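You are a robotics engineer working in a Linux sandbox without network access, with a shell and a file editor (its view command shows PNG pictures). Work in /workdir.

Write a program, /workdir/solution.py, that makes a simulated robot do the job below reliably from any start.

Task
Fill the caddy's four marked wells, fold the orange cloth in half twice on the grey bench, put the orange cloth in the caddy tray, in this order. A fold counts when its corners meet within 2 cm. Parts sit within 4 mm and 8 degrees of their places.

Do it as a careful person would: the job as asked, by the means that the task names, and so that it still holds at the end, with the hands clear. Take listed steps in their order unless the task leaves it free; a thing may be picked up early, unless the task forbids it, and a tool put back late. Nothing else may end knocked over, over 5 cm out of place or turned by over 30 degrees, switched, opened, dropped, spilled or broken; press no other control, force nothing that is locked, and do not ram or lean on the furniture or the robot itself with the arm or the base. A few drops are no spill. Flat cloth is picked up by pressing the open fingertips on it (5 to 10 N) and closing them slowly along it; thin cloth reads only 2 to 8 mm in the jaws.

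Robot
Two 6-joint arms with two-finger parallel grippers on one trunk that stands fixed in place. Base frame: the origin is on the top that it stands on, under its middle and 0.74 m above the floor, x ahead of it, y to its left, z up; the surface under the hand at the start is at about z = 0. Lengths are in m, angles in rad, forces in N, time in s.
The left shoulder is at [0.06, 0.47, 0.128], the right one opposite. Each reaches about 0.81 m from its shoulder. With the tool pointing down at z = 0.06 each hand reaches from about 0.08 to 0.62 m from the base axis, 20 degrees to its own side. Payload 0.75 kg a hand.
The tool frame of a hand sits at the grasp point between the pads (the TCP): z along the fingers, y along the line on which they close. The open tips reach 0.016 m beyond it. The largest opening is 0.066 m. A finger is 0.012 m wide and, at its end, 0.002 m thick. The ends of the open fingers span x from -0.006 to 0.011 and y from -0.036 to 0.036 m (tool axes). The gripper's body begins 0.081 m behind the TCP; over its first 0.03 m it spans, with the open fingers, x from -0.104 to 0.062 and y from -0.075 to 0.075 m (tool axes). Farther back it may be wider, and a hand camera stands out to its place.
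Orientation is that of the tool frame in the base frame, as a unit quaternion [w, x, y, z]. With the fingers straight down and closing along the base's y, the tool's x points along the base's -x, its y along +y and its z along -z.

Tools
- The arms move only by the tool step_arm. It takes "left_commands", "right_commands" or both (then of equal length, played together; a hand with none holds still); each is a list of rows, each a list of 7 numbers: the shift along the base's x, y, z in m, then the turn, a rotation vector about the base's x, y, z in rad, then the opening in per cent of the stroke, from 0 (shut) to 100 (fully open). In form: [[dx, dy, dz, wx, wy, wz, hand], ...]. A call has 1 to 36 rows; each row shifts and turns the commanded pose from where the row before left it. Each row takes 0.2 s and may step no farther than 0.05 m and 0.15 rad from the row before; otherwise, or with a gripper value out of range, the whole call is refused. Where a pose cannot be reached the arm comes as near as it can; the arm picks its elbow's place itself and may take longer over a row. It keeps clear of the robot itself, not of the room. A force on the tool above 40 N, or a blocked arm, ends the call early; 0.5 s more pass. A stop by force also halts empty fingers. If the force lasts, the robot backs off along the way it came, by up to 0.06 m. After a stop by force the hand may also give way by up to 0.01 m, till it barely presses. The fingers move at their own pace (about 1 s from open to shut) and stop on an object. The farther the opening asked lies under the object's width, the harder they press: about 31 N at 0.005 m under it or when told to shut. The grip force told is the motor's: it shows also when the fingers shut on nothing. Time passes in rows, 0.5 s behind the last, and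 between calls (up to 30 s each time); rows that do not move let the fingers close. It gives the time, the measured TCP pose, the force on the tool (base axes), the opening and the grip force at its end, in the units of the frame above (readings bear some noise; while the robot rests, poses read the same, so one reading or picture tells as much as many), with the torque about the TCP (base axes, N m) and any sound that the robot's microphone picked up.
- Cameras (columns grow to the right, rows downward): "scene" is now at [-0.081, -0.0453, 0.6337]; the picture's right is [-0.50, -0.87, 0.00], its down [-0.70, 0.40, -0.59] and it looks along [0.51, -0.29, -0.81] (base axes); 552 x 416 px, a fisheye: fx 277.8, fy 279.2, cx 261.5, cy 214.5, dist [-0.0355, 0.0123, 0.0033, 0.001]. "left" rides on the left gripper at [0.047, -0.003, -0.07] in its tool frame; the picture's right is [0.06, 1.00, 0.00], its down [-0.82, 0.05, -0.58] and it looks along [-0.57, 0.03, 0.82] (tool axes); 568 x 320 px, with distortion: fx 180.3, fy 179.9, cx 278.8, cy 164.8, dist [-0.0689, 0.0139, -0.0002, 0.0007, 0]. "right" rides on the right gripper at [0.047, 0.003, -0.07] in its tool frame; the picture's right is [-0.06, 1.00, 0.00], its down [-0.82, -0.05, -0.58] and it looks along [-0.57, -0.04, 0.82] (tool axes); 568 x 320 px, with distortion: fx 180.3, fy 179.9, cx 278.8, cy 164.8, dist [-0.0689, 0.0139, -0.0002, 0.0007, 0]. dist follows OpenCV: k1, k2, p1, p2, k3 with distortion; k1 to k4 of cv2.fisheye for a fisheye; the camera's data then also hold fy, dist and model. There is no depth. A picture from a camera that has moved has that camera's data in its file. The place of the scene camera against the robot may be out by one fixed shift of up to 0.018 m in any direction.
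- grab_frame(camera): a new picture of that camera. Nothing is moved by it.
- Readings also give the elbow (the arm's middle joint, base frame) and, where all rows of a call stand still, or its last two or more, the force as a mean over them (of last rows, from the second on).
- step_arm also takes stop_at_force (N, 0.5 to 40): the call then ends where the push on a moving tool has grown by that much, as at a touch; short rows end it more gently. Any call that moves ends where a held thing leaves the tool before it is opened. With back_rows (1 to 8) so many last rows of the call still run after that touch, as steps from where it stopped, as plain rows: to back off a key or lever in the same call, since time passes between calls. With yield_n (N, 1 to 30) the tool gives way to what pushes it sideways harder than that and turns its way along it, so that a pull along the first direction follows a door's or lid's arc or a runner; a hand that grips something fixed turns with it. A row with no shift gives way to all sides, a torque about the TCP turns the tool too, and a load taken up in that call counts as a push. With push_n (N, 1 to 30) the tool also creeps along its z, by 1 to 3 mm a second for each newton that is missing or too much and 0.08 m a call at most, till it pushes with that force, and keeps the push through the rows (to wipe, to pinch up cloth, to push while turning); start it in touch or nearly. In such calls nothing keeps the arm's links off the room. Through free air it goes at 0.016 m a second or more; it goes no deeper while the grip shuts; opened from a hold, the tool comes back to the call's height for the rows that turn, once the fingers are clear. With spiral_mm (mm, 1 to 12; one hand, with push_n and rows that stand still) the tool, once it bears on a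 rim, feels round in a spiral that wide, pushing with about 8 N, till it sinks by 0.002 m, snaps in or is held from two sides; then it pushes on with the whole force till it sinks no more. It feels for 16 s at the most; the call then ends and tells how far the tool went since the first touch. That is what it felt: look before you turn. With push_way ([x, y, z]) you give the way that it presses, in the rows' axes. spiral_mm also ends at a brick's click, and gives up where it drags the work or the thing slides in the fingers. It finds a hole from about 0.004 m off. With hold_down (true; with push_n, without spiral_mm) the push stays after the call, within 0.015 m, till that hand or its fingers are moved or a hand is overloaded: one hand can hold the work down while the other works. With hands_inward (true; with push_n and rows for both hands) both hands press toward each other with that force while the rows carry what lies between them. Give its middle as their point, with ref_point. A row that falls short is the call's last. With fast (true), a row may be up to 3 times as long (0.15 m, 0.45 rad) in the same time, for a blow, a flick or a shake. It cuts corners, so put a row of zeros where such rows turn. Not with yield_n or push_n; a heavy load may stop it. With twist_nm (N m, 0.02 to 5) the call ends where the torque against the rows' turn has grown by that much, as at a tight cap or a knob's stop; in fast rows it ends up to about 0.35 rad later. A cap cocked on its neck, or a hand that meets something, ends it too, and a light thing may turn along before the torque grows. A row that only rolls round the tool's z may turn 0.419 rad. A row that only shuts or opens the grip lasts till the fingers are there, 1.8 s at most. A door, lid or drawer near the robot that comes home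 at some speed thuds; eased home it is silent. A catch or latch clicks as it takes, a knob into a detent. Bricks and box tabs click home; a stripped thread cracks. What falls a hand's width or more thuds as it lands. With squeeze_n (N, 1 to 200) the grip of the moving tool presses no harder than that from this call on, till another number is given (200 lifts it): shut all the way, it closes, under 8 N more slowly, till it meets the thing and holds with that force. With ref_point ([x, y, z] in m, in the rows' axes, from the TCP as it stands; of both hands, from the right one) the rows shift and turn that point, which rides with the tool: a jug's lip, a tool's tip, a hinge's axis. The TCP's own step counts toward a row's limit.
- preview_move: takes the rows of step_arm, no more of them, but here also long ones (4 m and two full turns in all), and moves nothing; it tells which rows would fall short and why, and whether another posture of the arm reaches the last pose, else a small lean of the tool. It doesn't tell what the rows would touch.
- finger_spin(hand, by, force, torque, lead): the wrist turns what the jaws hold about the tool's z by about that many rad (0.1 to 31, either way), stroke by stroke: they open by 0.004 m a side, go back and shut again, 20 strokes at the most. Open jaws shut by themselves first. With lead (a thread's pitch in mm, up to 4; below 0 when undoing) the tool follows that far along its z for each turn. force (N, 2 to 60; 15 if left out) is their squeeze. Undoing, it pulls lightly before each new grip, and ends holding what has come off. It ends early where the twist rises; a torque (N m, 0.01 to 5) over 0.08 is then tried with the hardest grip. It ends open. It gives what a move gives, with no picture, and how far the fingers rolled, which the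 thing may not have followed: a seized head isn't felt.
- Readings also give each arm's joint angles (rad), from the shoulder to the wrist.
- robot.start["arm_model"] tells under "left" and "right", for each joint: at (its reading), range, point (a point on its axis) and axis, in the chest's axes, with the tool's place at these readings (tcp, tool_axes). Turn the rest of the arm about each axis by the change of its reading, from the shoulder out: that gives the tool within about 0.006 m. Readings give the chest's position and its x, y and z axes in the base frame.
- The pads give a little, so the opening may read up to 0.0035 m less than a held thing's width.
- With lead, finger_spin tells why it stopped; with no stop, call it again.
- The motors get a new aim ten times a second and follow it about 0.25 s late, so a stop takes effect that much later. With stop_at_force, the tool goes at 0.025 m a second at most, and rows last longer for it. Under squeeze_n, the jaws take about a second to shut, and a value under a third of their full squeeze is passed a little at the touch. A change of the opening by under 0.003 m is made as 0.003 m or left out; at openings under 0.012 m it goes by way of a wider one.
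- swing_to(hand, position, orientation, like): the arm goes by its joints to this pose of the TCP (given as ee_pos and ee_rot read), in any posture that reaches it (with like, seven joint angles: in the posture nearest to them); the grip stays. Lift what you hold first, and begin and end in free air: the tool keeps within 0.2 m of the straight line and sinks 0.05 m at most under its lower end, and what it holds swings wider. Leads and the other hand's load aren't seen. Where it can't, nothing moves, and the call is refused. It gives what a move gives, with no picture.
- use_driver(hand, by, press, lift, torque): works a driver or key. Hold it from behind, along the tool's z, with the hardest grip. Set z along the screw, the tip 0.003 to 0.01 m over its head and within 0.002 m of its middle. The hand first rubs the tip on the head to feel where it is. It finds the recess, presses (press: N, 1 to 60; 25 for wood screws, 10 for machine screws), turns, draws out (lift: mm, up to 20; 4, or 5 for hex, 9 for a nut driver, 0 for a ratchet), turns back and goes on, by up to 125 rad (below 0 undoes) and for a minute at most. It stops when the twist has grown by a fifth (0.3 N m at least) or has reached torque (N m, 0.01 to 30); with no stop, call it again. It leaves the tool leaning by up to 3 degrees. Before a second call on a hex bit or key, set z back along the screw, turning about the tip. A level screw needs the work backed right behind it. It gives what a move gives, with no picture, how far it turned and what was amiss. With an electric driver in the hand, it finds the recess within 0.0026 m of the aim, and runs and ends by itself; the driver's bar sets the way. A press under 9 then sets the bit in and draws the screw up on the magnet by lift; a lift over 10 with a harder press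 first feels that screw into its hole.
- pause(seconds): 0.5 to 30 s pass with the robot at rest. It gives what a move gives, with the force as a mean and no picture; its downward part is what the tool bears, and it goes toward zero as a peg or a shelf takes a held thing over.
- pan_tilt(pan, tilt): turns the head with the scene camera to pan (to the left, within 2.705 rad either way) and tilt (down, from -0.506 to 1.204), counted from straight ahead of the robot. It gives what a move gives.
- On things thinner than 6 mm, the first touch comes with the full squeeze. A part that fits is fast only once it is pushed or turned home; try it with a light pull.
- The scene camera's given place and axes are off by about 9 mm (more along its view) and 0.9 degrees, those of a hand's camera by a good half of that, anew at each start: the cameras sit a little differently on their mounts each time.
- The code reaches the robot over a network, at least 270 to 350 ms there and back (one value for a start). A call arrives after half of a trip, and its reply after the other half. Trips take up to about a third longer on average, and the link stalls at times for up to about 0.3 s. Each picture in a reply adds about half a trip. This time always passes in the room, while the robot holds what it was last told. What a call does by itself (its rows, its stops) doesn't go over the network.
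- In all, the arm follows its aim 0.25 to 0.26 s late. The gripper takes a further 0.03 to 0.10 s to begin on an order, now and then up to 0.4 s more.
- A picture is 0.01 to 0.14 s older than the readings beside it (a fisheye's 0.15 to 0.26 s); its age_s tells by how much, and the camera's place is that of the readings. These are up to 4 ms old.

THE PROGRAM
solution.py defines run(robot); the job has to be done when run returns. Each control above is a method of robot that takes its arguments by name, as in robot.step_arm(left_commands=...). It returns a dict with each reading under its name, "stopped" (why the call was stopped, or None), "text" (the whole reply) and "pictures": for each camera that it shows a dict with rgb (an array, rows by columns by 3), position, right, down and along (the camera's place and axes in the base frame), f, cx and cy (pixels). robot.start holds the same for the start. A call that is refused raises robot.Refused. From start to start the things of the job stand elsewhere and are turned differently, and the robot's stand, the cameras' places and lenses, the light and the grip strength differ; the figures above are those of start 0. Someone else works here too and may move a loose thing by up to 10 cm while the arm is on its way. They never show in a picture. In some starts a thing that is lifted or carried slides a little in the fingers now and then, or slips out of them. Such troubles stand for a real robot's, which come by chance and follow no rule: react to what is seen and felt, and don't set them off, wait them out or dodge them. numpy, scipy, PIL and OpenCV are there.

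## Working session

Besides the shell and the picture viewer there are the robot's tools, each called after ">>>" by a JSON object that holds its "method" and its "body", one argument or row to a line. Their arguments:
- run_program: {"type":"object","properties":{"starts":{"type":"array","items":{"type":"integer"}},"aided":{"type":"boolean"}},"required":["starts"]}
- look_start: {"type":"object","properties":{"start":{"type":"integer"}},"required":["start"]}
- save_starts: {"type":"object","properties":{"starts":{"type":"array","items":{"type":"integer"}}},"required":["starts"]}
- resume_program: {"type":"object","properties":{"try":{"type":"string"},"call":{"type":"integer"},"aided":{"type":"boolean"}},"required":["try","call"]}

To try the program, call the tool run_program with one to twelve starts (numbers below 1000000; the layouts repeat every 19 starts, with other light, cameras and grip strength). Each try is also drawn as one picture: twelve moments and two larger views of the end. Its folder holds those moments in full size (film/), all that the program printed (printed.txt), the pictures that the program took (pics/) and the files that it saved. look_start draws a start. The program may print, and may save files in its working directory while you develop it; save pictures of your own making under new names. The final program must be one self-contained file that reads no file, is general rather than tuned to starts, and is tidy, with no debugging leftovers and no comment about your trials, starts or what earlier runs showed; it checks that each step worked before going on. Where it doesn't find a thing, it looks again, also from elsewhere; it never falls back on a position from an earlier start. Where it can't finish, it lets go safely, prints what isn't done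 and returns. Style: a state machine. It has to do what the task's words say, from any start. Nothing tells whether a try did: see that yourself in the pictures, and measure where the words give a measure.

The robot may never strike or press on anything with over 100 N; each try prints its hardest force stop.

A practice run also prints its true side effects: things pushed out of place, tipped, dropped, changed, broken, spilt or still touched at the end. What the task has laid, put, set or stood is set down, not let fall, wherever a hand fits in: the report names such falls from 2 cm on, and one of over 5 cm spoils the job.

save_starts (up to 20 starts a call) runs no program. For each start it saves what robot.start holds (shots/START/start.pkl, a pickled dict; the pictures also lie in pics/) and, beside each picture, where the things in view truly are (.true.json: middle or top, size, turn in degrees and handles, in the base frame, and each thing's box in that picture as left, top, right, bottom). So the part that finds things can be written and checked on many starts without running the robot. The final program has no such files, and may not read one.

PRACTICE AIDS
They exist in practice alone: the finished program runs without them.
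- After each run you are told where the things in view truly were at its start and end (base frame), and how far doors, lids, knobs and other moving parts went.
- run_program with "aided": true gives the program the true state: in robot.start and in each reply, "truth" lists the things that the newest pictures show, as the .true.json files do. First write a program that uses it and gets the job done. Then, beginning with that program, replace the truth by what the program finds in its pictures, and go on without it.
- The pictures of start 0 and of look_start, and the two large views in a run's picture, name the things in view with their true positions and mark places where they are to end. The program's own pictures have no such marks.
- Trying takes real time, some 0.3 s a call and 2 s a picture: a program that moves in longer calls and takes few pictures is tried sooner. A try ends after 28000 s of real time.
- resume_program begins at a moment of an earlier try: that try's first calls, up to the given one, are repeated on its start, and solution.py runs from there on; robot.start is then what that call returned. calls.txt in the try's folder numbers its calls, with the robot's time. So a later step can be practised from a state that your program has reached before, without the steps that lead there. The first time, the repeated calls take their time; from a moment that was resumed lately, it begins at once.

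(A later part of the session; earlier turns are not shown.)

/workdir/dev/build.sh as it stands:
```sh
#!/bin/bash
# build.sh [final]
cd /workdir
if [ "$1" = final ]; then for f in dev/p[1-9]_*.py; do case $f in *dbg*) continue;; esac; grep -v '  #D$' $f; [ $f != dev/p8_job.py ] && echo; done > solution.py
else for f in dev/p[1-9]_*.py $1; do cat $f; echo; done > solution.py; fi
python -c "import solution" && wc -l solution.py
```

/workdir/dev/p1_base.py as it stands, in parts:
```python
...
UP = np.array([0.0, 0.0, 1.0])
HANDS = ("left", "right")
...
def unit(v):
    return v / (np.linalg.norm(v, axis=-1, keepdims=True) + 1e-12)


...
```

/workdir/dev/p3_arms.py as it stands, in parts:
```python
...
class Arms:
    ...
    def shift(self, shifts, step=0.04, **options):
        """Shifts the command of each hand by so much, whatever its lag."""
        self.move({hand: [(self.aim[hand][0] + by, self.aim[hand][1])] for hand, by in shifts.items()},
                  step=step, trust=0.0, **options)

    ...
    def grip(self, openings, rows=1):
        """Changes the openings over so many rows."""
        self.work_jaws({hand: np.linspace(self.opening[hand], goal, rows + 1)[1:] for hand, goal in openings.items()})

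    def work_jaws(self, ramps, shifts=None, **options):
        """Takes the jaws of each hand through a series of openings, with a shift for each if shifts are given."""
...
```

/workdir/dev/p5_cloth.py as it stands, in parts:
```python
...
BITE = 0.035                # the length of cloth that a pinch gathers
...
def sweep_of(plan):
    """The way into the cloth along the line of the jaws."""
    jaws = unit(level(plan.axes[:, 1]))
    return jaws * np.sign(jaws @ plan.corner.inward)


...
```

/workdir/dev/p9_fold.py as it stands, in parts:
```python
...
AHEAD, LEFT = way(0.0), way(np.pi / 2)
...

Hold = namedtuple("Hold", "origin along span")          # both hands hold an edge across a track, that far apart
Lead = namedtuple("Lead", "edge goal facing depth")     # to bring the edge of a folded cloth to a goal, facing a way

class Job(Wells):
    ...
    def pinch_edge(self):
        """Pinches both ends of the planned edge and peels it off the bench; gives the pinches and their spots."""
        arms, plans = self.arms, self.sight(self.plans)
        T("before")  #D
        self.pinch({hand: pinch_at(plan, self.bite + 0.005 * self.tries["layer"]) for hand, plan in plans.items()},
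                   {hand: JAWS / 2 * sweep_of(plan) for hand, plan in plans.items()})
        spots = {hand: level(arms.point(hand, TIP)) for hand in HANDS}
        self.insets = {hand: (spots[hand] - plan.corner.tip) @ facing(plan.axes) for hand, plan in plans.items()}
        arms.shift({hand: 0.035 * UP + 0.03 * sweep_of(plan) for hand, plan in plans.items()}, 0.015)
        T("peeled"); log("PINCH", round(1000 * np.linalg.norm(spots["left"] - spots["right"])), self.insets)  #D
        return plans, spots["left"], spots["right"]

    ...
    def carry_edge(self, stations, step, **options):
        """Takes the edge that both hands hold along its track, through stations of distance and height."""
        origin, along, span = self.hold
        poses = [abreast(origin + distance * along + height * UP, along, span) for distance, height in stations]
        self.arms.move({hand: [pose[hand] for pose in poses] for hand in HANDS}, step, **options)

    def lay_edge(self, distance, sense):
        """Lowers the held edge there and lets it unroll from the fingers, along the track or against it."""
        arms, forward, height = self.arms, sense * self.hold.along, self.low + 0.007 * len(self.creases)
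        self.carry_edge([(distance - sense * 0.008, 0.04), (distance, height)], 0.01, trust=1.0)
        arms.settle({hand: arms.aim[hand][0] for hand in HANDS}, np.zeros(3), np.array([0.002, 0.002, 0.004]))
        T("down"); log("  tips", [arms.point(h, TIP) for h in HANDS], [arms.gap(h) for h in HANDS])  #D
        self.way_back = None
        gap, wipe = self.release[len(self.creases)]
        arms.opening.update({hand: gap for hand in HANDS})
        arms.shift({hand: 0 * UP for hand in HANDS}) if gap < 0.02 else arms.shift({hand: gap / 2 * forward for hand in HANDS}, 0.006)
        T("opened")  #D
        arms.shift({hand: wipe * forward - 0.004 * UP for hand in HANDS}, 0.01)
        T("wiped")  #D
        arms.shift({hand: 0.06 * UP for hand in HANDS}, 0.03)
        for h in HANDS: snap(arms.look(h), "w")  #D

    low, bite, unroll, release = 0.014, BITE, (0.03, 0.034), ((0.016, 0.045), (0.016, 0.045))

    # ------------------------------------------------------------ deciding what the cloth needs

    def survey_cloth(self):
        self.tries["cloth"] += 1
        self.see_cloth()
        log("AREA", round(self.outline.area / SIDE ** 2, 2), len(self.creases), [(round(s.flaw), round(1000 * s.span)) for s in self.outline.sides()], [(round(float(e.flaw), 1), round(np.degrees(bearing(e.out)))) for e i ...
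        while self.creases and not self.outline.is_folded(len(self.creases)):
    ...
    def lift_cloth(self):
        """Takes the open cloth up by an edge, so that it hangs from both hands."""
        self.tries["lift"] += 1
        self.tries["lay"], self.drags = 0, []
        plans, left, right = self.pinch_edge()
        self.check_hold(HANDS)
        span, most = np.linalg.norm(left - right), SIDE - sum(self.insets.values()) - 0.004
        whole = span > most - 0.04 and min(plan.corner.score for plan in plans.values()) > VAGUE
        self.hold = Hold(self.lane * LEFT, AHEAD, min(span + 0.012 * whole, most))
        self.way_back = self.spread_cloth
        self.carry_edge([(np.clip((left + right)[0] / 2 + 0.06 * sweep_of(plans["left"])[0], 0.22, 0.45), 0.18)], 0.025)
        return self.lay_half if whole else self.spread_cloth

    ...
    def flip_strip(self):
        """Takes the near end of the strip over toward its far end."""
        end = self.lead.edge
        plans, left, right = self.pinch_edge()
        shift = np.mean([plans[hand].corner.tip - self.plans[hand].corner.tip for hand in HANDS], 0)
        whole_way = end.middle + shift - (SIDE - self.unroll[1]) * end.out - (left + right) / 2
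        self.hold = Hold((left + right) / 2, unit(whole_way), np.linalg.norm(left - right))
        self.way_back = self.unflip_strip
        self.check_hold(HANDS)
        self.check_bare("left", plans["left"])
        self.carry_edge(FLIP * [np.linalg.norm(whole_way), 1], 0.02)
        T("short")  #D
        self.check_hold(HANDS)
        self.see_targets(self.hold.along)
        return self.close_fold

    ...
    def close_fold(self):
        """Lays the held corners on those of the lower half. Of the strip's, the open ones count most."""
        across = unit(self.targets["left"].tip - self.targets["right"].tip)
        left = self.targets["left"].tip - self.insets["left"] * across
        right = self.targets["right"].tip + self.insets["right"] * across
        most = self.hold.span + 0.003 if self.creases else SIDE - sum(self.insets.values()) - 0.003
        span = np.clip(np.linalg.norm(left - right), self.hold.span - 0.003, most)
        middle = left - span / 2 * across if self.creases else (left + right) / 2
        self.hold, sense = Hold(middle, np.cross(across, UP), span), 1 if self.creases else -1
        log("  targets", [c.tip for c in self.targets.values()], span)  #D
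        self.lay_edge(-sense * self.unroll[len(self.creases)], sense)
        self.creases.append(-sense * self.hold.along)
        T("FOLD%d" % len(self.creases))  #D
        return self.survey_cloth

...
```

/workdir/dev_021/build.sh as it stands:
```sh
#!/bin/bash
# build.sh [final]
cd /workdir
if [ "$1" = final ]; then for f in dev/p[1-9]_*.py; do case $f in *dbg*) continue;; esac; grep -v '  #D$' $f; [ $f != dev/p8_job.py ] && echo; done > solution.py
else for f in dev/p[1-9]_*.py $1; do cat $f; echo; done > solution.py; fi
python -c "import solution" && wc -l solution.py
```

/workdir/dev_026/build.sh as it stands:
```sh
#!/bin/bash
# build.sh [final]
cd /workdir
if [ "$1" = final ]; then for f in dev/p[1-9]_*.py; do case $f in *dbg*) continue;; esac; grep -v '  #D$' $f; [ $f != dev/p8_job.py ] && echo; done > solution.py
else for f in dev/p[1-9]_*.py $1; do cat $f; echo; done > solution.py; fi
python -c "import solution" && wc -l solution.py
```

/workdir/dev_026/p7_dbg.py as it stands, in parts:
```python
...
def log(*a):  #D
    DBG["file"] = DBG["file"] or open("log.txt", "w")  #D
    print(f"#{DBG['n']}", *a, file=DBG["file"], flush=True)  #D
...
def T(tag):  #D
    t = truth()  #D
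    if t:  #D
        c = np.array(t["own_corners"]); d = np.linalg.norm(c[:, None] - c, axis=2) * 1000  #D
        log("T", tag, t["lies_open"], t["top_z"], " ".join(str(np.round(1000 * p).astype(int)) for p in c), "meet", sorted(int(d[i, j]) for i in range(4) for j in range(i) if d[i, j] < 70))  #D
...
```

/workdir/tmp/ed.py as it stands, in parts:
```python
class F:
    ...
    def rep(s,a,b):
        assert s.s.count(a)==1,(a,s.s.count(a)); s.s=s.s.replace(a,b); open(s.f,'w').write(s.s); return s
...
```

```bash
cd /workdir; cat dev/p5_cloth.py; cat dev/p7_dbg.py; cat tmp/q.py
```

```text
# ---------------------------------------------------------------- the cloth

SIDE = 0.275                # length of the cloth's edges
INSET = 0.018               # an edge is pinched this far from its end
BITE = 0.035                # the length of cloth that a pinch gathers
JAWS = 0.06                 # the opening at which a pinch begins
VAGUE = 0.05                # a corner with a score this low is no more than a point on an edge

Corner = namedtuple("Corner", "score tip inward")
Edge = namedtuple("Edge", "flaw left right middle span out")      # its corners as one sees them from outside
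Pinch = namedtuple("Pinch", "cost corner axes")


def fit_line(points):
    """The middle of the points, their direction from the first to the last, and how far they stray from it."""
    middle = points.mean(0)
    _, spread, axes = np.linalg.svd(points - middle, full_matrices=False)
    return middle, axes[0] * np.sign(axes[0] @ (points[-1] - points[0])), spread[1] / np.sqrt(len(points))


def crossing(a, along_a, b, along_b):
    return a + along_a * np.cross(b - a, along_b)[2] / (np.cross(along_a, along_b)[2] + 1e-12)


class Outline:
    """The cloth's outline on the bench as one picture shows it, counter-clockwise in even steps."""

    STEP = 0.002

    def __init__(self, view, middle, half, cell):
        self.plan = plan = Plan(middle, half, cell, 0.002)
        orange = np.uint8(plan.lay(view, view.mask("orange", 1.2) & view.free) > 0.5)
        contours = cv2.findContours(orange, cv2.RETR_EXTERNAL, cv2.CHAIN_APPROX_NONE)[0]
        contour = max(contours, key=cv2.contourArea, default=np.zeros((1, 1, 2), np.int32))
        self.area = cv2.contourArea(contour) * cell ** 2
        if self.area < 3e-4:
            raise Setback("the cloth is not in sight")
        points = gaussian_filter1d(plan.place(contour[::-1, 0]), 1.0, axis=0, mode="wrap")
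        length = np.r_[0, np.cumsum(np.linalg.norm(np.diff(points, axis=0), axis=1))]
        steps = np.arange(0, length[-1], self.STEP)
        self.points = np.c_[np.interp(steps, length, points[:, 0]), np.interp(steps, length, points[:, 1]), 0 * steps]
        clear = cv2.erode(np.uint8(view.free), np.ones((7, 7), np.uint8), borderValue=0)
        self.seen = view.holds(clear, view.project(self.points))
        self.seen &= np.abs(self.points - middle)[:, :2].max(1) < half - 3 * cell
        self.middle = level(plan.place(np.argwhere(plan.fill(self.points))[:, ::-1].mean(0)))
        self.view = view  #D

    def arm(self, index, side, length):
        """The outline that leads off a point to one side, as far as it is seen."""
        indices = (index + side * np.arange(2, int(length / self.STEP))) % len(self.points)
        return self.points[indices[np.cumprod(self.seen[indices]) > 0]]

    def corners(self, length=0.045):
        """The outline's tips, in its order; the score is near 1 for a sharp right angle between straight edges."""
        ahead, behind = (unit(np.roll(self.points, shift, axis=0) - self.points) for shift in (-7, 7))
        bend = np.arctan2(np.cross(-behind, ahead)[:, 2], (-behind * ahead).sum(1))
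        corners = []
        for index in np.flatnonzero((bend > 0.6) & (bend == maximum_filter1d(bend, 13, mode="wrap")) & self.seen):
            arms = [self.arm(index, side, length) for side in (1, -1)]
            if min(map(len, arms)) < 6:
                continue
            (a, along_a, stray_a), (b, along_b, stray_b) = map(fit_line, arms)
            tip, angle = crossing(a, along_a, b, along_b), np.arccos(np.clip(along_a @ along_b, -1, 1))
            blunt = np.linalg.norm(tip - self.points[index])
            flaws = np.array([(angle - 1.53) / 0.3, stray_a / 0.002, stray_b / 0.002, blunt / 0.007])
            tip = tip if blunt < 0.006 else self.points[index]
            corners.append(Corner(1 / (1 + flaws @ flaws), tip, unit(along_a + along_b)))
        return corners

    def edge(self, left, right):
        """The outline from one corner to another; the flaw is near 0 for a straight edge between square corners."""
        start, end = (np.linalg.norm(self.points - corner.tip, axis=1).argmin() for corner in (left, right))
        points = np.roll(self.points, -start, axis=0)[:(end - start) % len(self.points) + 1]
        along = unit(right.tip - left.tip)
        out = np.cross(along, UP)
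        bow = np.abs((points - left.tip) @ out).max()
        slants = np.arccos(np.clip([along @ left.inward, -along @ right.inward], -1, 1))
        flaw = (bow / 0.015) ** 2 + (((slants - 0.75) / 0.25) ** 2).sum() + 0.3 * (1 / left.score + 1 / right.score - 2)
        return Edge(flaw, left, right, (left.tip + right.tip) / 2, np.linalg.norm(right.tip - left.tip), out)

    def hems(self, limit=3.5):
        """The edges that seem to be a whole side of the cloth, best first. Ripples shorten an opened cloth's sides."""
        edges = [self.edge(*pair) for pair in permutations(self.corners(), 2)]
        slack = 0.03 if self.area > 0.75 * SIDE ** 2 else 0.018
        edges = [edge._replace(flaw=edge.flaw + max((edge.span - SIDE) / 0.015, (SIDE - edge.span) / slack) ** 2)
                 for edge in edges]
        return sorted((edge for edge in edges if edge.flaw < limit), key=first)

    def stretches(self):
        """The straight parts of the outline that begin at a corner; long ones from good corners first."""
        edges = []
        for corner, side in product(self.corners(), (1, -1)):
            points = self.arm(np.linalg.norm(self.points - corner.tip, axis=1).argmin(), side, 0.25)
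            while len(points) * self.STEP > 0.14 and fit_line(points)[2] > 0.004:
                points = points[:-3]
            if len(points) * self.STEP > 0.14:
                along = fit_line(points)[1]
                edge = self.edge(*(corner, Corner(VAGUE, points[-1], unit(side * np.cross(UP, along) - along)))[::side])
                edges.append(edge._replace(flaw=-corner.score - 3 * edge.span))
        return sorted(edges, key=first)

    def is_folded(self, times):
        """Whether the outline is that of the cloth folded in half once, or twice."""
        spans = np.sort([side.span for side in self.sides()])
        sizes = SIDE / np.array([2, 2, times, times])
        return (len(spans) == 4 and np.abs(spans / sizes - 1).max() < 0.22
                and abs(self.area / (sizes[0] * sizes[3]) - 1) < 0.2)

    def sides(self):
        """The edges of the largest figure with four of the corners, or none."""
        figures = combinations(self.corners(), 4)
        best = max(figures, key=lambda c: np.cross(c[2].tip - c[0].tip, c[3].tip - c[1].tip)[2], default=())
        return [self.edge(*pair) for pair in zip(best, best[1:] + best[:1])]


def facing(axes):
    """The way that a hand's camera faces."""
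    return unit(np.cross(axes[:, 1], UP))


def sweep_of(plan):
    """The way into the cloth along the line of the jaws."""
    jaws = unit(level(plan.axes[:, 1]))
    return jaws * np.sign(jaws @ plan.corner.inward)


def pinch_at(plan, bite=BITE):
    """The pose with one fingertip on the cloth beside the corner and the other on the bench beyond the edge.

    A leaning finger stands on one end of its tip."""
    toe = TIP + [np.clip(-0.025 * plan.axes[2, 0], -0.005, 0.005), 0, 0]
    return plan.corner.tip + INSET * facing(plan.axes) + (bite - JAWS / 2) * sweep_of(plan) - plan.axes @ toe, plan.axes


def lean_for(span):
    """How far the hands lean apart so that their bodies keep clear of each other, with the fingertips that near."""
    return np.interp(span, (0.09, 0.15, 0.22), (0.62, 0.42, 0.12))


def room_cost(hand, tcp, axes, obstacles):
    """Lower for more room round the open hand and a more natural posture; infinite where it cannot be done."""
    if not (reachable(hand, tcp, axes, 0.58) and reachable(hand, tcp + 0.03 * UP, axes)):
        return np.inf
    near = np.vstack([obstacles[np.linalg.norm(obstacles[:, :2] - tcp[:2], axis=1) < 0.22], POLE])
    room = clearance(tcp + hand_points(STROKE) @ axes.T, near)
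    return 0.3 * spin_of(hand, (tcp, axes)) ** 2 + max(0.0, 0.02 - room) ** 2 / 1e-4 if room > 0.003 else np.inf


def pinches(hand, corner, other, obstacles):
    """The ways to pinch an edge at one end, facing the other, with both fingertips on the bench."""
    plans = []
    for skew, lean in product((0.0, 0.25, -0.25), (0.0, 0.15, -0.15, 0.3, -0.3, 0.45, 0.6)):
        plan = Pinch(0.0, corner, tool_axes(bearing(other.tip - corner.tip) + skew, lean))
        cost = 16 * skew ** 2 + 3 * (lean - 0.1) ** 2 + room_cost(hand, *pinch_at(plan), obstacles)
        plans.append(plan._replace(cost=cost))
    return plans


def pinch_pair(edge, obstacles):
    """Pinches for both hands at an edge's ends, or None."""
    pairs = [(left.cost + right.cost, left, right) for a, b in ((edge.left, edge.right), (edge.right, edge.left))
             if unit(a.tip - b.tip)[1] > -0.15
             for left, right in product(pinches("left", a, b, obstacles), pinches("right", b, a, obstacles))]
    for cost, *plans in sorted(pairs, key=first):
        if cost < 6 and apart(*map(pinch_at, plans)):
            return dict(zip(HANDS, plans))
    return None


def abreast(middle, along, span):
    """The poses of both hands that hold an edge across a direction, their fingertips that far apart."""
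    poses = {}
    for hand, outside in zip(HANDS, (np.cross(UP, along), np.cross(along, UP))):
        axes = tool_axes(bearing(-outside), lean_for(span))
        poses[hand] = (middle + span / 2 * outside - axes @ TIP, axes)
    return poses


def flip_cost(end, along, obstacles):
    """The cost of taking one end of the strip over to its other end."""
    return sum(room_cost(hand, *pose, obstacles) for spot in (end + 0.005 * along, end + 0.235 * along + 0.02 * UP)
               for hand, pose in abreast(spot, along, 0.085).items())
import time, pickle  #D
np.set_printoptions(precision=4, suppress=True, linewidth=220)  #D
DBG = dict(n=0, file=None, truth=None, count=0)  #D
def log(*a):  #D
    DBG["file"] = DBG["file"] or open("log.txt", "w")  #D
    print(f"#{DBG['n']}", *a, file=DBG["file"], flush=True)  #D
def draw(view, pixels, save=False, colour=(0, 255, 255), k=2):  #D
    if not hasattr(view, "im"): view.im = cv2.resize(np.uint8(np.clip(view.rgb * 170, 0, 255))[..., ::-1].copy(), None, fx=k, fy=k, interpolation=cv2.INTER_CUBIC)  #D
    for p in np.clip(pixels, -999, 999): cv2.circle(view.im, (int((p[0] + .5) * k), int((p[1] + .5) * k)), 1, colour, -1)  #D
    cv2.imwrite(f"d{DBG['n']:04d}.jpg", view.im)  #D
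def keep(name, image): cv2.imwrite(f"{name}{DBG['n']:04d}.jpg", image)  #D
class Spy:  #D
    def __init__(s, robot): s.r, s.start, s.Refused, s.f = robot, robot.start, robot.Refused, open("data.pkl", "wb"); DBG["truth"] = robot.start.get("truth"); s.fix()  #D
    def fix(s):  #D
        if "left" not in (s.start.get("pictures") or {}) or "right" not in s.start["pictures"] or "left_ee_pos" not in s.start:  #D
            s.start = dict(s.pause(seconds=0.5)); s.start["pictures"] = {h: s.grab_frame(camera=h)["pictures"][h] for h in HANDS}  #D
    def __getattr__(s, name):  #D
        def call(**k):  #D
            r = getattr(s.r, name)(**k); DBG["n"] += 1  #D
            if r.get("truth"): DBG["truth"] = r["truth"]  #D
            q = {a: v for a, v in r.items() if a != "pictures"}; q["pictures"] = {c: {a: v for a, v in p.items() if a != "rgb"} for c, p in (r.get("pictures") or {}).items()}  #D
            pickle.dump(dict(n=DBG["n"], name=name, k=k, r=q), s.f); s.f.flush()  #D
            return r  #D
        return call  #D
def truth(name="orange cloth"): return next((t for t in DBG["truth"] or [] if t["name"] == name), None)  #D
def show(outline, corners=(), marks=(), name="c"):  #D
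    plan = outline.plan; k = 420 / plan.size; im = cv2.resize(np.uint8(np.clip(plan.lay(outline.view, outline.view.rgb) * 170, 0, 255))[..., ::-1].transpose(1, 0, 2)[::-1, ::-1].copy(), None, fx=k, fy=k, interpolation=cv2.INTER_CUBIC)  #D
    px = lambda p: tuple(int(v) for v in (plan.size - 0.5 - plan.cells(p)[::-1]) * k)  #D
    for i, c in enumerate(corners):  #D
        cv2.line(im, px(c.tip), px(c.tip - 0.015 * c.inward), (255, 0, 0), 1); cv2.putText(im, f"{c.score:.2f}"[1:], px(c.tip - 0.02 * c.inward), 0, 0.4, (255, 0, 0), 1)  #D
    for m in marks: cv2.circle(im, px(m), 4, (0, 0, 255), 1)  #D
    t = truth()  #D
    if t:  #D
        for i, c in enumerate(t["own_corners"]): cv2.putText(im, str(i), tuple(np.add(px(np.array(c)), (-4, 4))), 0, 0.4, (0, 110, 0), 1)  #D
        log("TRUTH", t["lies_open"], np.array(t["own_corners"]).ravel())  #D
    keep(name, im)  #D
def snap(view, name): keep(name, cv2.cvtColor(np.uint8(np.clip(view.rgb * 170, 0, 255)), cv2.COLOR_RGB2BGR))  #D
def T(tag):  #D
    t = truth()  #D
    if t:  #D
        c = np.array(t["own_corners"]); d = np.linalg.norm(c[:, None] - c, axis=2) * 1000  #D
        log("T", tag, t["lies_open"], t["top_z"], " ".join(str(np.round(1000 * p).astype(int)) for p in c), "meet", sorted(int(d[i, j]) for i in range(4) for j in range(i) if d[i, j] < 70))  #D
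def near_truth(p):  #D
    t = truth()  #D
    if t:  #D
        c = np.array(t["own_corners"]) - p; i = np.linalg.norm(c, axis=1).argmin(); return int(i), np.round(1000 * c[i]).astype(int)  #D
import sys,re,glob
pre=sys.argv[1]; starts=sys.argv[2:] or sorted(int(d.split('start')[-1]) for d in glob.glob(f'/workdir/runs/{pre}_start*'))
for s in starts:
    out=[]
    for l in open(f'/workdir/runs/{pre}_start{s}/log.txt'):
        l=re.sub(r'np\.float64|array','',l.strip()); l=re.sub(r'\s+',' ',l); n,_,r=l.partition(' ')
        if r.startswith('AREA'): out.append(f'{n} A{r.split()[1]}')
        elif r.startswith('DRAG'): out.append('drag'+('F' if '[0.62' in r[-25:] else 'N'))
        elif r.startswith('SETBACK'): out.append(f'{n}!!'+r[8:58])
        elif r.startswith('PINCH'): out.append(f'{n} PINCH'+r.split()[1])
        elif r.startswith('BARE'): out.append('bare'+r.split()[1][:4])
        elif r.startswith('LOWER'): out.append('low'+r.split()[1]+'/'+','.join(re.findall(r'\(\((\d\.\d+)\)',r)))
        elif r.startswith('TURN'): out.append('turn'+r.split()[1]+r.split()[2][0])
        elif r.startswith('CARRY'): out.append(f'{n} CARRY')
        elif re.match('T (FOLD|END)',r): out.append(f'{n} **'+r.split()[1]+r.split('meet')[1].replace(' ',''))
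        elif r.startswith('== STATE spread'): out.append('spread')
        elif r.startswith('T survey') and 'meet []' not in r and len(out)>1 and out[-2][:4]=='turn': out.append(r.split('meet')[1].replace(' ',''))
    print(f'--{s}:',' '.join(out))
```

```bash
cd /workdir; cat dev/p1_base.py dev/p3_arms.py
```

```text
"""Fill the caddy's wells, fold the cloth twice and lay it in the caddy's tray."""
from collections import Counter, namedtuple
from itertools import combinations, permutations, product

import cv2
import numpy as np
from scipy.ndimage import gaussian_filter1d, maximum_filter1d
from scipy.spatial.transform import Rotation

# ---------------------------------------------------------------- geometry

UP = np.array([0.0, 0.0, 1.0])
HANDS = ("left", "right")
SHOULDER = {"left": np.array([0.06, 0.47, 0.128]), "right": np.array([0.06, -0.47, 0.128])}
UPPER_ARM, FOREARM, WRIST_TO_TCP = 0.3059, 0.3, 0.2
SLACK = np.array([0.015, 0.045, 0.03, 0.012, 0.018, 0.016])     # more than friction lets each joint trail by
STROKE = 0.066
TIP = np.array([0.003, 0.0, 0.016])         # middle of the fingertips, tool axes
WALL_X, TALL = 0.72, 0.5
POLE = np.array([[0.0, 0.0, 0.045, TALL]])  # the head's pole as an obstacle: x, y, radius, top


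def first(pair):
    return pair[0]


def unit(v):
    return v / (np.linalg.norm(v, axis=-1, keepdims=True) + 1e-12)


def wrap(angle):
    return (angle + np.pi) % (2 * np.pi) - np.pi


def level(v, z=0.0):
    """The same place on the bench, at height z."""
    return np.array([v[0], v[1], z])


def way(angle):
    return np.array([np.cos(angle), np.sin(angle), 0.0])


def bearing(v):
    return np.arctan2(v[1], v[0])


def turn(rotvec):
    return Rotation.from_rotvec(rotvec).as_matrix()


def turn_between(start, end):
    return Rotation.from_matrix(end @ start.T).as_rotvec()


def tool_axes(yaw, lean=0.0, toward=None):
    """Fingers down, the camera facing along yaw, then the fingers leant toward a bearing."""
    toward = yaw if toward is None else toward
    return turn(lean * way(toward - np.pi / 2)) @ turn(yaw * UP) @ np.diag([-1.0, 1.0, -1.0])


def lean_of(axes):
    return np.arccos(min(-axes[2, 2], 1.0))


def other_hand(hand):
    return HANDS[1 - HANDS.index(hand)]


def outward(hand, point):
    return bearing(point - SHOULDER[hand])


def reachable(hand, point, axes, span=0.585):
    """Whether the arm holds this pose elbow-up, clear of its joint limits and of a straight wrist."""
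    wrist = point - WRIST_TO_TCP * axes[:, 2] - SHOULDER[hand]
    reach = np.linalg.norm(wrist)
    past_pole = np.clip(-SHOULDER[hand][:2] @ wrist[:2] / (wrist[:2] @ wrist[:2]), 0, 1) * wrist + SHOULDER[hand]
    if not 0.17 < reach < span or np.linalg.norm(past_pole[:2]) < 0.11:
        return False
    slope = np.arctan2(np.hypot(wrist[0], wrist[1]), wrist[2])
    fore = slope + np.arccos((FOREARM ** 2 + reach ** 2 - UPPER_ARM ** 2) / (2 * FOREARM * reach))
    m = (turn(bearing(wrist) * UP) @ turn([0, fore, 0])).T @ axes
    roll, pitch, spin = np.arctan2(m[1, 2], m[0, 2]), lean_of(-m), np.arctan2(m[2, 1], -m[2, 0])
    return abs(bearing(wrist)) < 2.2 and abs(roll) < 1.5 and 0.25 < pitch < 2.1 and abs(spin) < 2.85


def within_reach(hand, point, axes, span=0.592):
    """The pose, with the fingers leant outward as far as the arm needs to get to the point."""
    out = point - SHOULDER[hand]
    for _ in range(30):
        if np.linalg.norm(out - WRIST_TO_TCP * axes[:, 2]) > span:
            axes = turn(0.04 * np.cross(axes[:, 2], unit(out))) @ axes
    return point, axes


# ---------------------------------------------------------------- pictures

# hue range in degrees, least saturation, range of brightness (the bench has 1)
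COLOURS = {
    "teal": (178, 201, 0.25, 0.0, 1.2),
    "blue": (203, 222, 0.30, 0.3, 1.6),
    "green": (115, 155, 0.30, 0.25, 1.4),
    "red": (-10, 13, 0.35, 0.3, 1.5),
    "brown": (12, 40, 0.22, 0.15, 0.66),
    "orange": (16, 38, 0.30, 0.15, 2.0),
}


class View:
    """One picture with its camera model; the colours are balanced so that the bench is white."""

    def __init__(self, shot):
        self.origin = np.array(shot["position"], float)
        self.axes = np.array([shot["right"], shot["down"], shot["along"]], float)
        self.focal = np.array([shot["f"], shot["fy"]])
        self.centre = np.array([shot["cx"], shot["cy"]])
        self.dist = np.array(shot["dist"], float)
        self.fisheye = shot["model"] == "fisheye"
        rgb = np.asarray(shot["rgb"], np.float32)
        self.height, self.width = rgb.shape[:2]
        some = rgb[::3, ::3].reshape(-1, 3)
        top = some.max(1)
        grey = some[(top > 90) & (top < 250) & (some.min(1) > 0.68 * top)]
        self.rgb = rgb / (np.median(grey, 0) if len(grey) > 50 else np.float32(170))
        self.hue, self.sat, self.val = cv2.split(
            cv2.cvtColor(cv2.GaussianBlur(self.rgb, (0, 0), 0.8), cv2.COLOR_RGB2HSV))
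        self.free = np.ones((self.height, self.width), bool)        # pixels that nothing known covers

    def mask(self, colour, strict=1.0):
        if colour == "white":
            return (self.sat < 0.2) & (self.val > 0.55)
        if colour == "black":
            return (self.sat < 0.3) & (self.val < 0.5)
        low, high, sat, dark, bright = COLOURS[colour]
        tinted = ((self.hue - low) % 360 < high - low) & (self.sat > strict * sat)
        return tinted & (self.val > dark) & (self.val < bright)

    def project(self, points):
        local = (np.asarray(points) - self.origin) @ self.axes.T
        xy = local[..., :2] / np.maximum(local[..., 2:], 1e-3)
        r2 = (xy ** 2).sum(-1, keepdims=True)
        k = self.dist
        if self.fisheye:
            r = np.sqrt(r2) + 1e-9
            t = np.arctan(r)
            xy = xy * t * np.polyval([*k[::-1], 1.0], t * t) / r
        else:
            r2 = np.minimum(r2, 6.0)
            skew = 2 * xy * (xy @ k[[3, 2]])[..., None] + r2 * k[[3, 2]]
            xy = xy * (1 + r2 * (k[0] + r2 * (k[1] + r2 * k[4]))) + skew
        return xy * self.focal + self.centre

    def rays(self, pixels):
        pixels = np.asarray(pixels, float).reshape(-1, 1, 2)
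        matrix = np.diag([*self.focal, 1.0])
        matrix[:2, 2] = self.centre
        undo = cv2.fisheye.undistortPoints if self.fisheye else cv2.undistortPoints
        xy = undo(pixels, matrix, self.dist).reshape(-1, 2)
        return unit(np.c_[xy, np.ones(len(xy))] @ self.axes)

    def on_plane(self, pixels, z=0.0):
        rays = self.rays(pixels)
        return self.origin + rays * ((z - self.origin[2]) / np.minimum(rays[:, 2:], -0.05))

    def inside(self, pixels, margin=2):
        return ((pixels >= margin) & (pixels < np.array([self.width, self.height]) - 1 - margin)).all(-1)

    def sample(self, image, pixels):
        """Values of an image at a two-dimensional array of pixel positions; 0 beyond the picture."""
        pixels = np.asarray(pixels, np.float32)
        return cv2.remap(image.astype(np.float32), pixels[..., 0], pixels[..., 1], cv2.INTER_LINEAR)

    def holds(self, mask, pixels):
        return self.sample(mask, pixels[None])[0] > 0.5

    def snap(self, signal, pixels, normals, reach):
        """Moves each pixel along its normal to where the signal falls most steeply; also gives that fall."""
        steps = np.arange(-reach - 1.0, reach + 1.25, 0.5)
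        along = normals[:, ::-1] * [1, -1]
        lines = pixels[:, None] + steps[:, None] * normals[:, None]
        profile = sum(self.sample(signal, lines + side * along[:, None]) for side in (-1, 0, 1)) / 3
        fall = profile[:, :-3] - profile[:, 3:]
        fall = np.linalg.norm(fall, axis=-1) if fall.ndim == 3 else fall
        middle = steps[:-3] + 0.75
        best = (fall * (1 - 0.4 * (middle / reach) ** 2))[:, 1:-1].argmax(1) + 1
        before, peak, after = (fall[np.arange(len(best)), best + i] for i in (-1, 0, 1))
        shift = np.clip(0.5 * (after - before) / np.maximum(2 * peak - before - after, 1e-6), -1, 1)
        return pixels + (middle[best] + 0.5 * shift)[:, None] * normals, peak

    def normals(self, points, tangents, away):
        """Picture normals of edges through points, on the side to which away points."""
        pixels = self.project(points)
        normals = unit(self.project(points + 1e-3 * tangents) - pixels)[:, ::-1] * [1, -1]
        side = ((self.project(points + 1e-3 * away) - pixels) * normals).sum(1, keepdims=True)
        return pixels, normals * np.where(side < 0, -1, 1)


class Plan:
    """A square grid over a level plane, onto which pictures are laid out as seen from above."""

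    def __init__(self, middle, half, cell, z=0.0):
        self.cell, self.size = cell, 2 * int(half / cell) + 1
        self.corner = np.array(middle[:2]) - cell * (self.size // 2)
        grid = np.stack(np.meshgrid(*[np.arange(self.size)] * 2), -1)
        self.points = np.dstack([self.place(grid), np.full(grid.shape[:2], z)])

    def place(self, cells):
        return self.corner + np.asarray(cells) * self.cell

    def cells(self, points):
        return (np.asarray(points)[..., :2] - self.corner) / self.cell

    def lay(self, view, image):
        return view.sample(image, view.project(self.points))

    def fill(self, polygon):
        image = np.zeros((self.size, self.size), np.uint8)
        return cv2.fillPoly(image, [np.int32(np.round(16 * self.cells(polygon)))], 1, shift=4)


def hull(points):
    return cv2.convexHull(np.float32(points)[:, :2].copy())[:, 0].astype(float)


def ring(count, start=0.0, end=2 * np.pi):
    angles = start + (np.arange(count) + 0.5) * (end - start) / count
    return np.c_[np.cos(angles), np.sin(angles), np.zeros(count)]


# ---------------------------------------------------------------- the robot

class Setback(Exception):
    """A step did not go as planned."""


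class Arms:
    """Moves the soft arms to absolute poses, closing the loop on their readings, and takes pictures."""

    def __init__(self, robot):
        self.robot, self.reply = robot, robot.start
        self.pose, self.opening, self.mount, self.offsets = {}, {}, {}, {}
        self.take(robot.start)
        self.aim = dict(self.pose)
        for hand in HANDS:
            tcp, axes = self.pose[hand]
            view = View(robot.start["pictures"][hand])
            self.opening[hand] = STROKE if self.gap(hand) > 0.05 else 0.0
            self.mount[hand] = ((view.origin - tcp) @ axes, view.axes @ axes)
            self.offsets[hand] = [finger_offset(view, tcp, axes, self.gap(hand))]

    def take(self, reply):
        self.reply = reply
        for hand in HANDS:
            w, x, y, z = reply[hand + "_ee_rot"]
            self.pose[hand] = (np.array(reply[hand + "_ee_pos"], float), Rotation.from_quat([x, y, z, w]).as_matrix())

    def gap(self, hand):
        return self.reply[hand + "_finger_gap"]

    def squeeze(self, hand):
        return self.reply[hand + "_finger_force"]

    def point(self, hand, local):
        tcp, axes = self.pose[hand]
        return tcp + axes @ local

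    def play(self, rows, **options):
        """Plays rows of (shift, turn, opening in m); a stop that was not asked for is a setback."""
        for begin in range(0, len(next(iter(rows.values()))), 36):
            commands = {hand + "_commands": [[*map(float, row[:6]), float(np.clip(100 * row[6] / STROKE, 0, 100))]
                                             for row in rows[hand][begin:begin + 36]] for hand in rows}
            self.take(self.robot.step_arm(**commands, **options))
            if self.reply["stopped"]:
                log("STOP", self.reply["stopped"])  #D
                self.aim.update({hand: self.pose[hand] for hand in rows})
                if "spiral_mm" in options:
                    return
                raise Setback(self.reply["stopped"])

    def move(self, paths, step=0.04, trust=0.5, rest=0, **options):
        """Runs each hand through its list of poses. The share trust of the present lag is taken to last."""
        rows = {hand: [] for hand in paths}
        for hand in paths:
            (aim, axes), (tcp, read) = self.aim[hand], self.pose[hand]
            self.aim[hand] = (aim + trust * (tcp - aim), turn(trust * turn_between(axes, read)) @ axes)
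        for goals in zip(*paths.values()):
            goals = [within_reach(hand, *goal) for hand, goal in zip(paths, goals)]
            legs = {hand: np.r_[goal - self.aim[hand][0], turn_between(self.aim[hand][1], axes)]
                    for hand, (goal, axes) in zip(paths, goals)}
            count = 1 + int(max(max(np.linalg.norm(leg[:3]) / step, np.linalg.norm(leg[3:]) / 0.14)
                                for leg in legs.values()))
            for hand, goal in zip(paths, goals):
                rows[hand] += [np.r_[legs[hand] / count, self.opening[hand]]] * count
                self.aim[hand] = goal
        for hand in paths:
            rows[hand] += [np.r_[np.zeros(6), self.opening[hand]]] * rest
        self.play(rows, **options)
        for hand in paths: log("   move", hand, self.aim[hand][0], "lag", (1000 * (self.pose[hand][0] - self.aim[hand][0])).round(1), np.degrees(turn_between(self.aim[hand][1], self.pose[hand][1])).round(1), "F", self.reply[hand + "_wrist_force"], self.gap(hand), self.squeeze(hand))  #D
        if any(np.linalg.norm(self.aim[hand][0] - self.pose[hand][0]) > 0.05 for hand in paths):
            log(self.reply["text"])  #D
            self.aim.update({hand: self.pose[hand] for hand in paths})
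            raise Setback("the arm fell short of its aim")

    def shift(self, shifts, step=0.04, **options):
        """Shifts the command of each hand by so much, whatever its lag."""
        self.move({hand: [(self.aim[hand][0] + by, self.aim[hand][1])] for hand, by in shifts.items()},
                  step=step, trust=0.0, **options)

    def jacobian(self, hand):
        """The shift and turn of the tool (rows) for a turn of each joint (columns)."""
        (tcp, axes), elbow = self.pose[hand], np.array(self.reply[hand + "_elbow"])
        wrist = tcp - WRIST_TO_TCP * axes[:, 2]
        fore, across = unit(wrist - elbow), way(outward(hand, wrist) + np.pi / 2)
        joints = ((UP, SHOULDER[hand]), (across, SHOULDER[hand]), (across, elbow),
                  (fore, wrist), (unit(np.cross(fore, axes[:, 2])), wrist), (axes[:, 2], wrist))
        return np.array([np.r_[np.cross(axis, tcp - point), axis] for axis, point in joints]).T

    def run_up(self, hand, by):
        """Poses to the command shifted by so much, with each joint arriving the way it turns when the tool sinks."""
        jacobian, (aim, axes) = self.jacobian(hand), self.aim[hand]
        sides = np.sign(np.linalg.lstsq(jacobian, np.r_[-UP, 0, 0, 0], rcond=None)[0] + [0.2, 9, 0, 0.1, 0, 0.1])
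        back = -jacobian @ (sides * SLACK)
        return [(aim + by + back[:3], turn(back[3:]) @ axes)] * 2 + [(aim + by, axes)]

    def settle(self, goals, local, tolerance, tries=3, run_up=False):
        """Nudges the hands until the point local (tool axes) of each reads at its goal.

        A run-up takes the play out of the joints, so that the hand can go on straight down from there."""
        for attempt in range(tries):
            misses = {hand: goal - self.point(hand, local) for hand, goal in goals.items()}
            log("   settle", [(1000 * m).round(1) for m in misses.values()])  #D
            if all(np.linalg.norm(miss / tolerance) < 1 for miss in misses.values()) and (attempt or not run_up):
                return
            misses = {hand: miss * min(1, 0.02 / np.linalg.norm(miss)) for hand, miss in misses.items()}
            if run_up:
                self.move({hand: self.run_up(hand, miss) for hand, miss in misses.items()}, 0.014, 0.0)
            else:
                self.shift(misses, 0.008)

    def grip(self, openings, rows=1):
        """Changes the openings over so many rows."""
        self.work_jaws({hand: np.linspace(self.opening[hand], goal, rows + 1)[1:] for hand, goal in openings.items()})

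    def work_jaws(self, ramps, shifts=None, **options):
        """Takes the jaws of each hand through a series of openings, with a shift for each if shifts are given."""
        rows = {hand: np.c_[np.zeros((len(ramp) + 1, 6)), [*ramp, ramp[-1]]] for hand, ramp in ramps.items()}
        for hand in shifts or ():
            rows[hand][:-1, :3] = shifts[hand]
        self.opening.update({hand: ramp[-1] for hand, ramp in ramps.items()})
        self.play(rows, **options)
        for hand in ramps: log("   grip", hand, self.gap(hand), self.squeeze(hand), self.pose[hand][0], self.reply[hand + "_wrist_force"])  #D

    def touch(self, hands, force):
        """Lets the hands sink until they press down with that force."""
        for _ in range(12):
            before = {hand: self.pose[hand][0][2] for hand in hands}
            self.press({hand: [self.opening[hand]] * 3 for hand in hands}, force)
            if all(before[hand] - self.pose[hand][0][2] < 0.003 for hand in hands):
                return
        raise Setback("the hand found nothing to rest on")

    def press(self, ramps, force, **options):
        """Works the jaws while the hands keep pressing down."""
        try:
            self.work_jaws(ramps, push_n=force, push_way=[0, 0, -1], **options)
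        finally:
            for hand in ramps:
                self.aim[hand] = (self.pose[hand][0] - (0 if self.reply["stopped"] else 0.008) * UP, self.aim[hand][1])

    def look(self, camera):
        """A picture; that of a hand has its mounting error taken out and the fingers marked."""
        view = View(self.robot.grab_frame(camera=camera)["pictures"][camera])
        if camera in HANDS:
            place, facing = self.mount[camera]
            axes = Rotation.from_matrix(view.axes.T @ facing).as_matrix()
            tcp, offsets = view.origin - axes @ place, self.offsets[camera]
            self.pose[camera] = (tcp, axes)
            if len(offsets) < 3 and self.gap(camera) > STROKE - 0.001:
                offsets.append(finger_offset(view, tcp, axes, self.gap(camera)))
                log("offsets", offsets)  #D
            view.origin = view.origin - axes @ max(offsets, key=lambda offset: offset[1])[0]
            view.free = ~finger_cover(view, tcp, axes, self.gap(camera))
        return view

    def head(self, pan, tilt):
        self.take(self.robot.pan_tilt(pan=pan, tilt=tilt))


# ---------------------------------------------------------------- room for the hands

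def hand_points(gap):
    """Points on the outside of a gripper with its camera (tool axes)."""
    sections = [(0.016, -0.002, 0.008, 0.002), (0.002, -0.008, 0.013, 0.007), (-0.012, -0.012, 0.016, 0.011),
                (-0.026, -0.016, 0.019, 0.016), (-0.04, -0.02, 0.023, 0.021), (-0.053, -0.024, 0.03, 0.034),
                (-0.07, -0.024, 0.03, 0.04)]
    fingers = [[x, side * (gap / 2 + y), z] for z, back, front, thick in sections
               for x in (back, front) for y in (0, thick) for side in (-1, 1)]
    body = [[x, y, -0.085] for x in np.linspace(-0.104, 0.062, 8) for y in np.linspace(-0.075, 0.075, 7)
            if x > -0.05 or abs(y) < 0.03]
    camera = [[x, y, z] for x, z in ((0.035, -0.06), (0.05, -0.062), (0.066, -0.08)) for y in (-0.022, 0, 0.022)]
    return np.array(fingers + body + camera)


def clearance(points, obstacles):
    """Least distance of points from the bench's back wall and from obstacles, rows of (x, y, radius, top)."""
    beside = np.linalg.norm(points[:, None, :2] - obstacles[:, :2], axis=2) - obstacles[:, 2]
    above = points[:, 2:] - obstacles[:, 3]
    apart = np.where((beside > 0) & (above > 0), np.hypot(beside, above), np.maximum(beside, above))
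    return min(apart.min(), WALL_X - points[:, 0].max())


def apart(left, right, margin=0.025):
    """Whether the two grippers keep clear of each other in these poses."""
    a, b = (tcp + hand_points(STROKE) @ axes.T for tcp, axes in (left, right))
    return np.linalg.norm(a[:, None] - b, axis=2).min() > margin


def spin_of(hand, pose):
    """How far the hand is turned from having its camera on the shoulder's side."""
    return wrap(bearing(np.cross(pose[1][:, 1], UP)) - outward(hand, pose[0]))


def route(hand, start, goal, points, obstacles, margin=0.025):
    """Poses up, across and down that keep points (tool axes) clear of the obstacles and the wrist within its roll."""
    stops, spins = [start, goal], (spin_of(hand, start), spin_of(hand, goal))
    if abs(spins[0] - spins[1]) > 1.5:
        middle = (start[0] + goal[0]) / 2
        stops.insert(1, (middle, tool_axes(outward(hand, middle) + np.mean(spins), 0.2, outward(hand, middle))))
    sweep = np.vstack([a[0] + t * (b[0] - a[0]) + points @ (turn(t * turn_between(a[1], b[1])) @ a[1]).T
                       for a, b in zip(stops, stops[1:]) for t in np.linspace(0, 1, 14)])
    lift = max(0.0, margin - sweep[:, 2].min())
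    for obstacle in obstacles[obstacles[:, 3] < TALL]:
        near = np.linalg.norm(sweep[:, :2] - obstacle[:2], axis=1) < obstacle[2] + margin
        lift = max(lift, obstacle[3] + margin - sweep[near, 2].min(initial=1.0))
    return [(point + lift * UP, axes) for point, axes in stops] + [goal]
```

```bash
cd /workdir; cat > tmp/e.py <<'EOF'
exec(open('/workdir/tmp/ed.py').read())
f=F('p9')
f.rep('''Hold = namedtuple("Hold", "origin along span")          # both hands hold an edge across a track, that far apart
''','''# Both hands hold an edge across a track, a span apart; side is 1 if the cloth lay farther along the track, else -1.
Hold = namedtuple("Hold", "origin along span side")
''')
f.rep("origin, along, span = self.hold","origin, along, span, _ = self.hold")
f.rep('''        gap, wipe = self.release[len(self.creases)]
        arms.opening.update({hand: gap for hand in HANDS})
        arms.shift({hand: 0 * UP for hand in HANDS}) if gap < 0.02 else arms.shift({hand: gap / 2 * forward for hand in HANDS}, 0.006)
        T("opened")  #D
        arms.shift({hand: wipe * forward - 0.004 * UP for hand in HANDS}, 0.01)
        T("wiped")  #D
''','''        log("CURLED", sense == self.hold.side)  #D
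        if sense == self.hold.side:
            arms.grip({hand: 0.016 for hand in HANDS})
            T("opened")  #D
            arms.shift({hand: 0.045 * forward - 0.004 * UP for hand in HANDS}, 0.01)
        else:
            arms.work_jaws({hand: np.linspace(0.01, 0.06, 6) for hand in HANDS},
                           {hand: np.tile(0.005 * forward, (6, 1)) for hand in HANDS})
        T("wiped")  #D
''')
f.rep("low, bite, unroll, release = 0.014, BITE, (0.03, 0.034), ((0.016, 0.045), (0.016, 0.045))","low, bite, unroll = 0.014, BITE, (0.03, 0.034)")
f.rep("self.hold = Hold(self.lane * LEFT, AHEAD, min(span + 0.012 * whole, most))",
      """side = np.sign(np.cross(sweep_of(plans["left"]), left - right)[2])
        self.hold = Hold(self.lane * LEFT, AHEAD, min(span + 0.012 * whole, most), side)""")
f.rep("unit(whole_way), np.linalg.norm(left - right))","unit(whole_way), np.linalg.norm(left - right), 1)")
f.rep("self.hold, sense = Hold(middle, np.cross(across, UP), span), 1 if self.creases else -1","self.hold, sense = Hold(middle, np.cross(across, UP), span, self.hold.side), 1 if self.creases else -1")
f.rep("0.035 * UP + 0.03 * sweep_of(plan)","0.035 * UP + 0.02 * sweep_of(plan)")
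f=F('p3')
f.rep('''            rows[hand][:-1, :3] = shifts[hand]
''','''            rows[hand][:-1, :3] = shifts[hand]
            self.aim[hand] = (self.aim[hand][0] + np.sum(shifts[hand], 0), self.aim[hand][1])
''')
EOF
python tmp/e.py; cat tmp/ed.py; grep -n "shifts=" dev/p[1-9]*.py; dev/build.sh
```

```text
class F:
    def __init__(s,n): s.f='/workdir/dev/'+[x for x in __import__('os').listdir('/workdir/dev') if x.startswith(n) and x.endswith('.py')][0]; s.s=open(s.f).read()
    def rep(s,a,b):
        assert s.s.count(a)==1,(a,s.s.count(a)); s.s=s.s.replace(a,b); open(s.f,'w').write(s.s); return s
    def between(s,a,b,new):
        assert s.s.count(a)==1,(a,s.s.count(a)); i=s.s.index(a); j=s.s.index(b,i+1) if b else len(s.s); s.s=s.s[:i]+new+s.s[j:]; open(s.f,'w').write(s.s); return s
dev/p3_arms.py:115:    def work_jaws(self, ramps, shifts=None, **options):
dev/p9_fold.py:137:                arms.press({hand: ramp for hand in poses}, 7, shifts={
1966 solution.py
```

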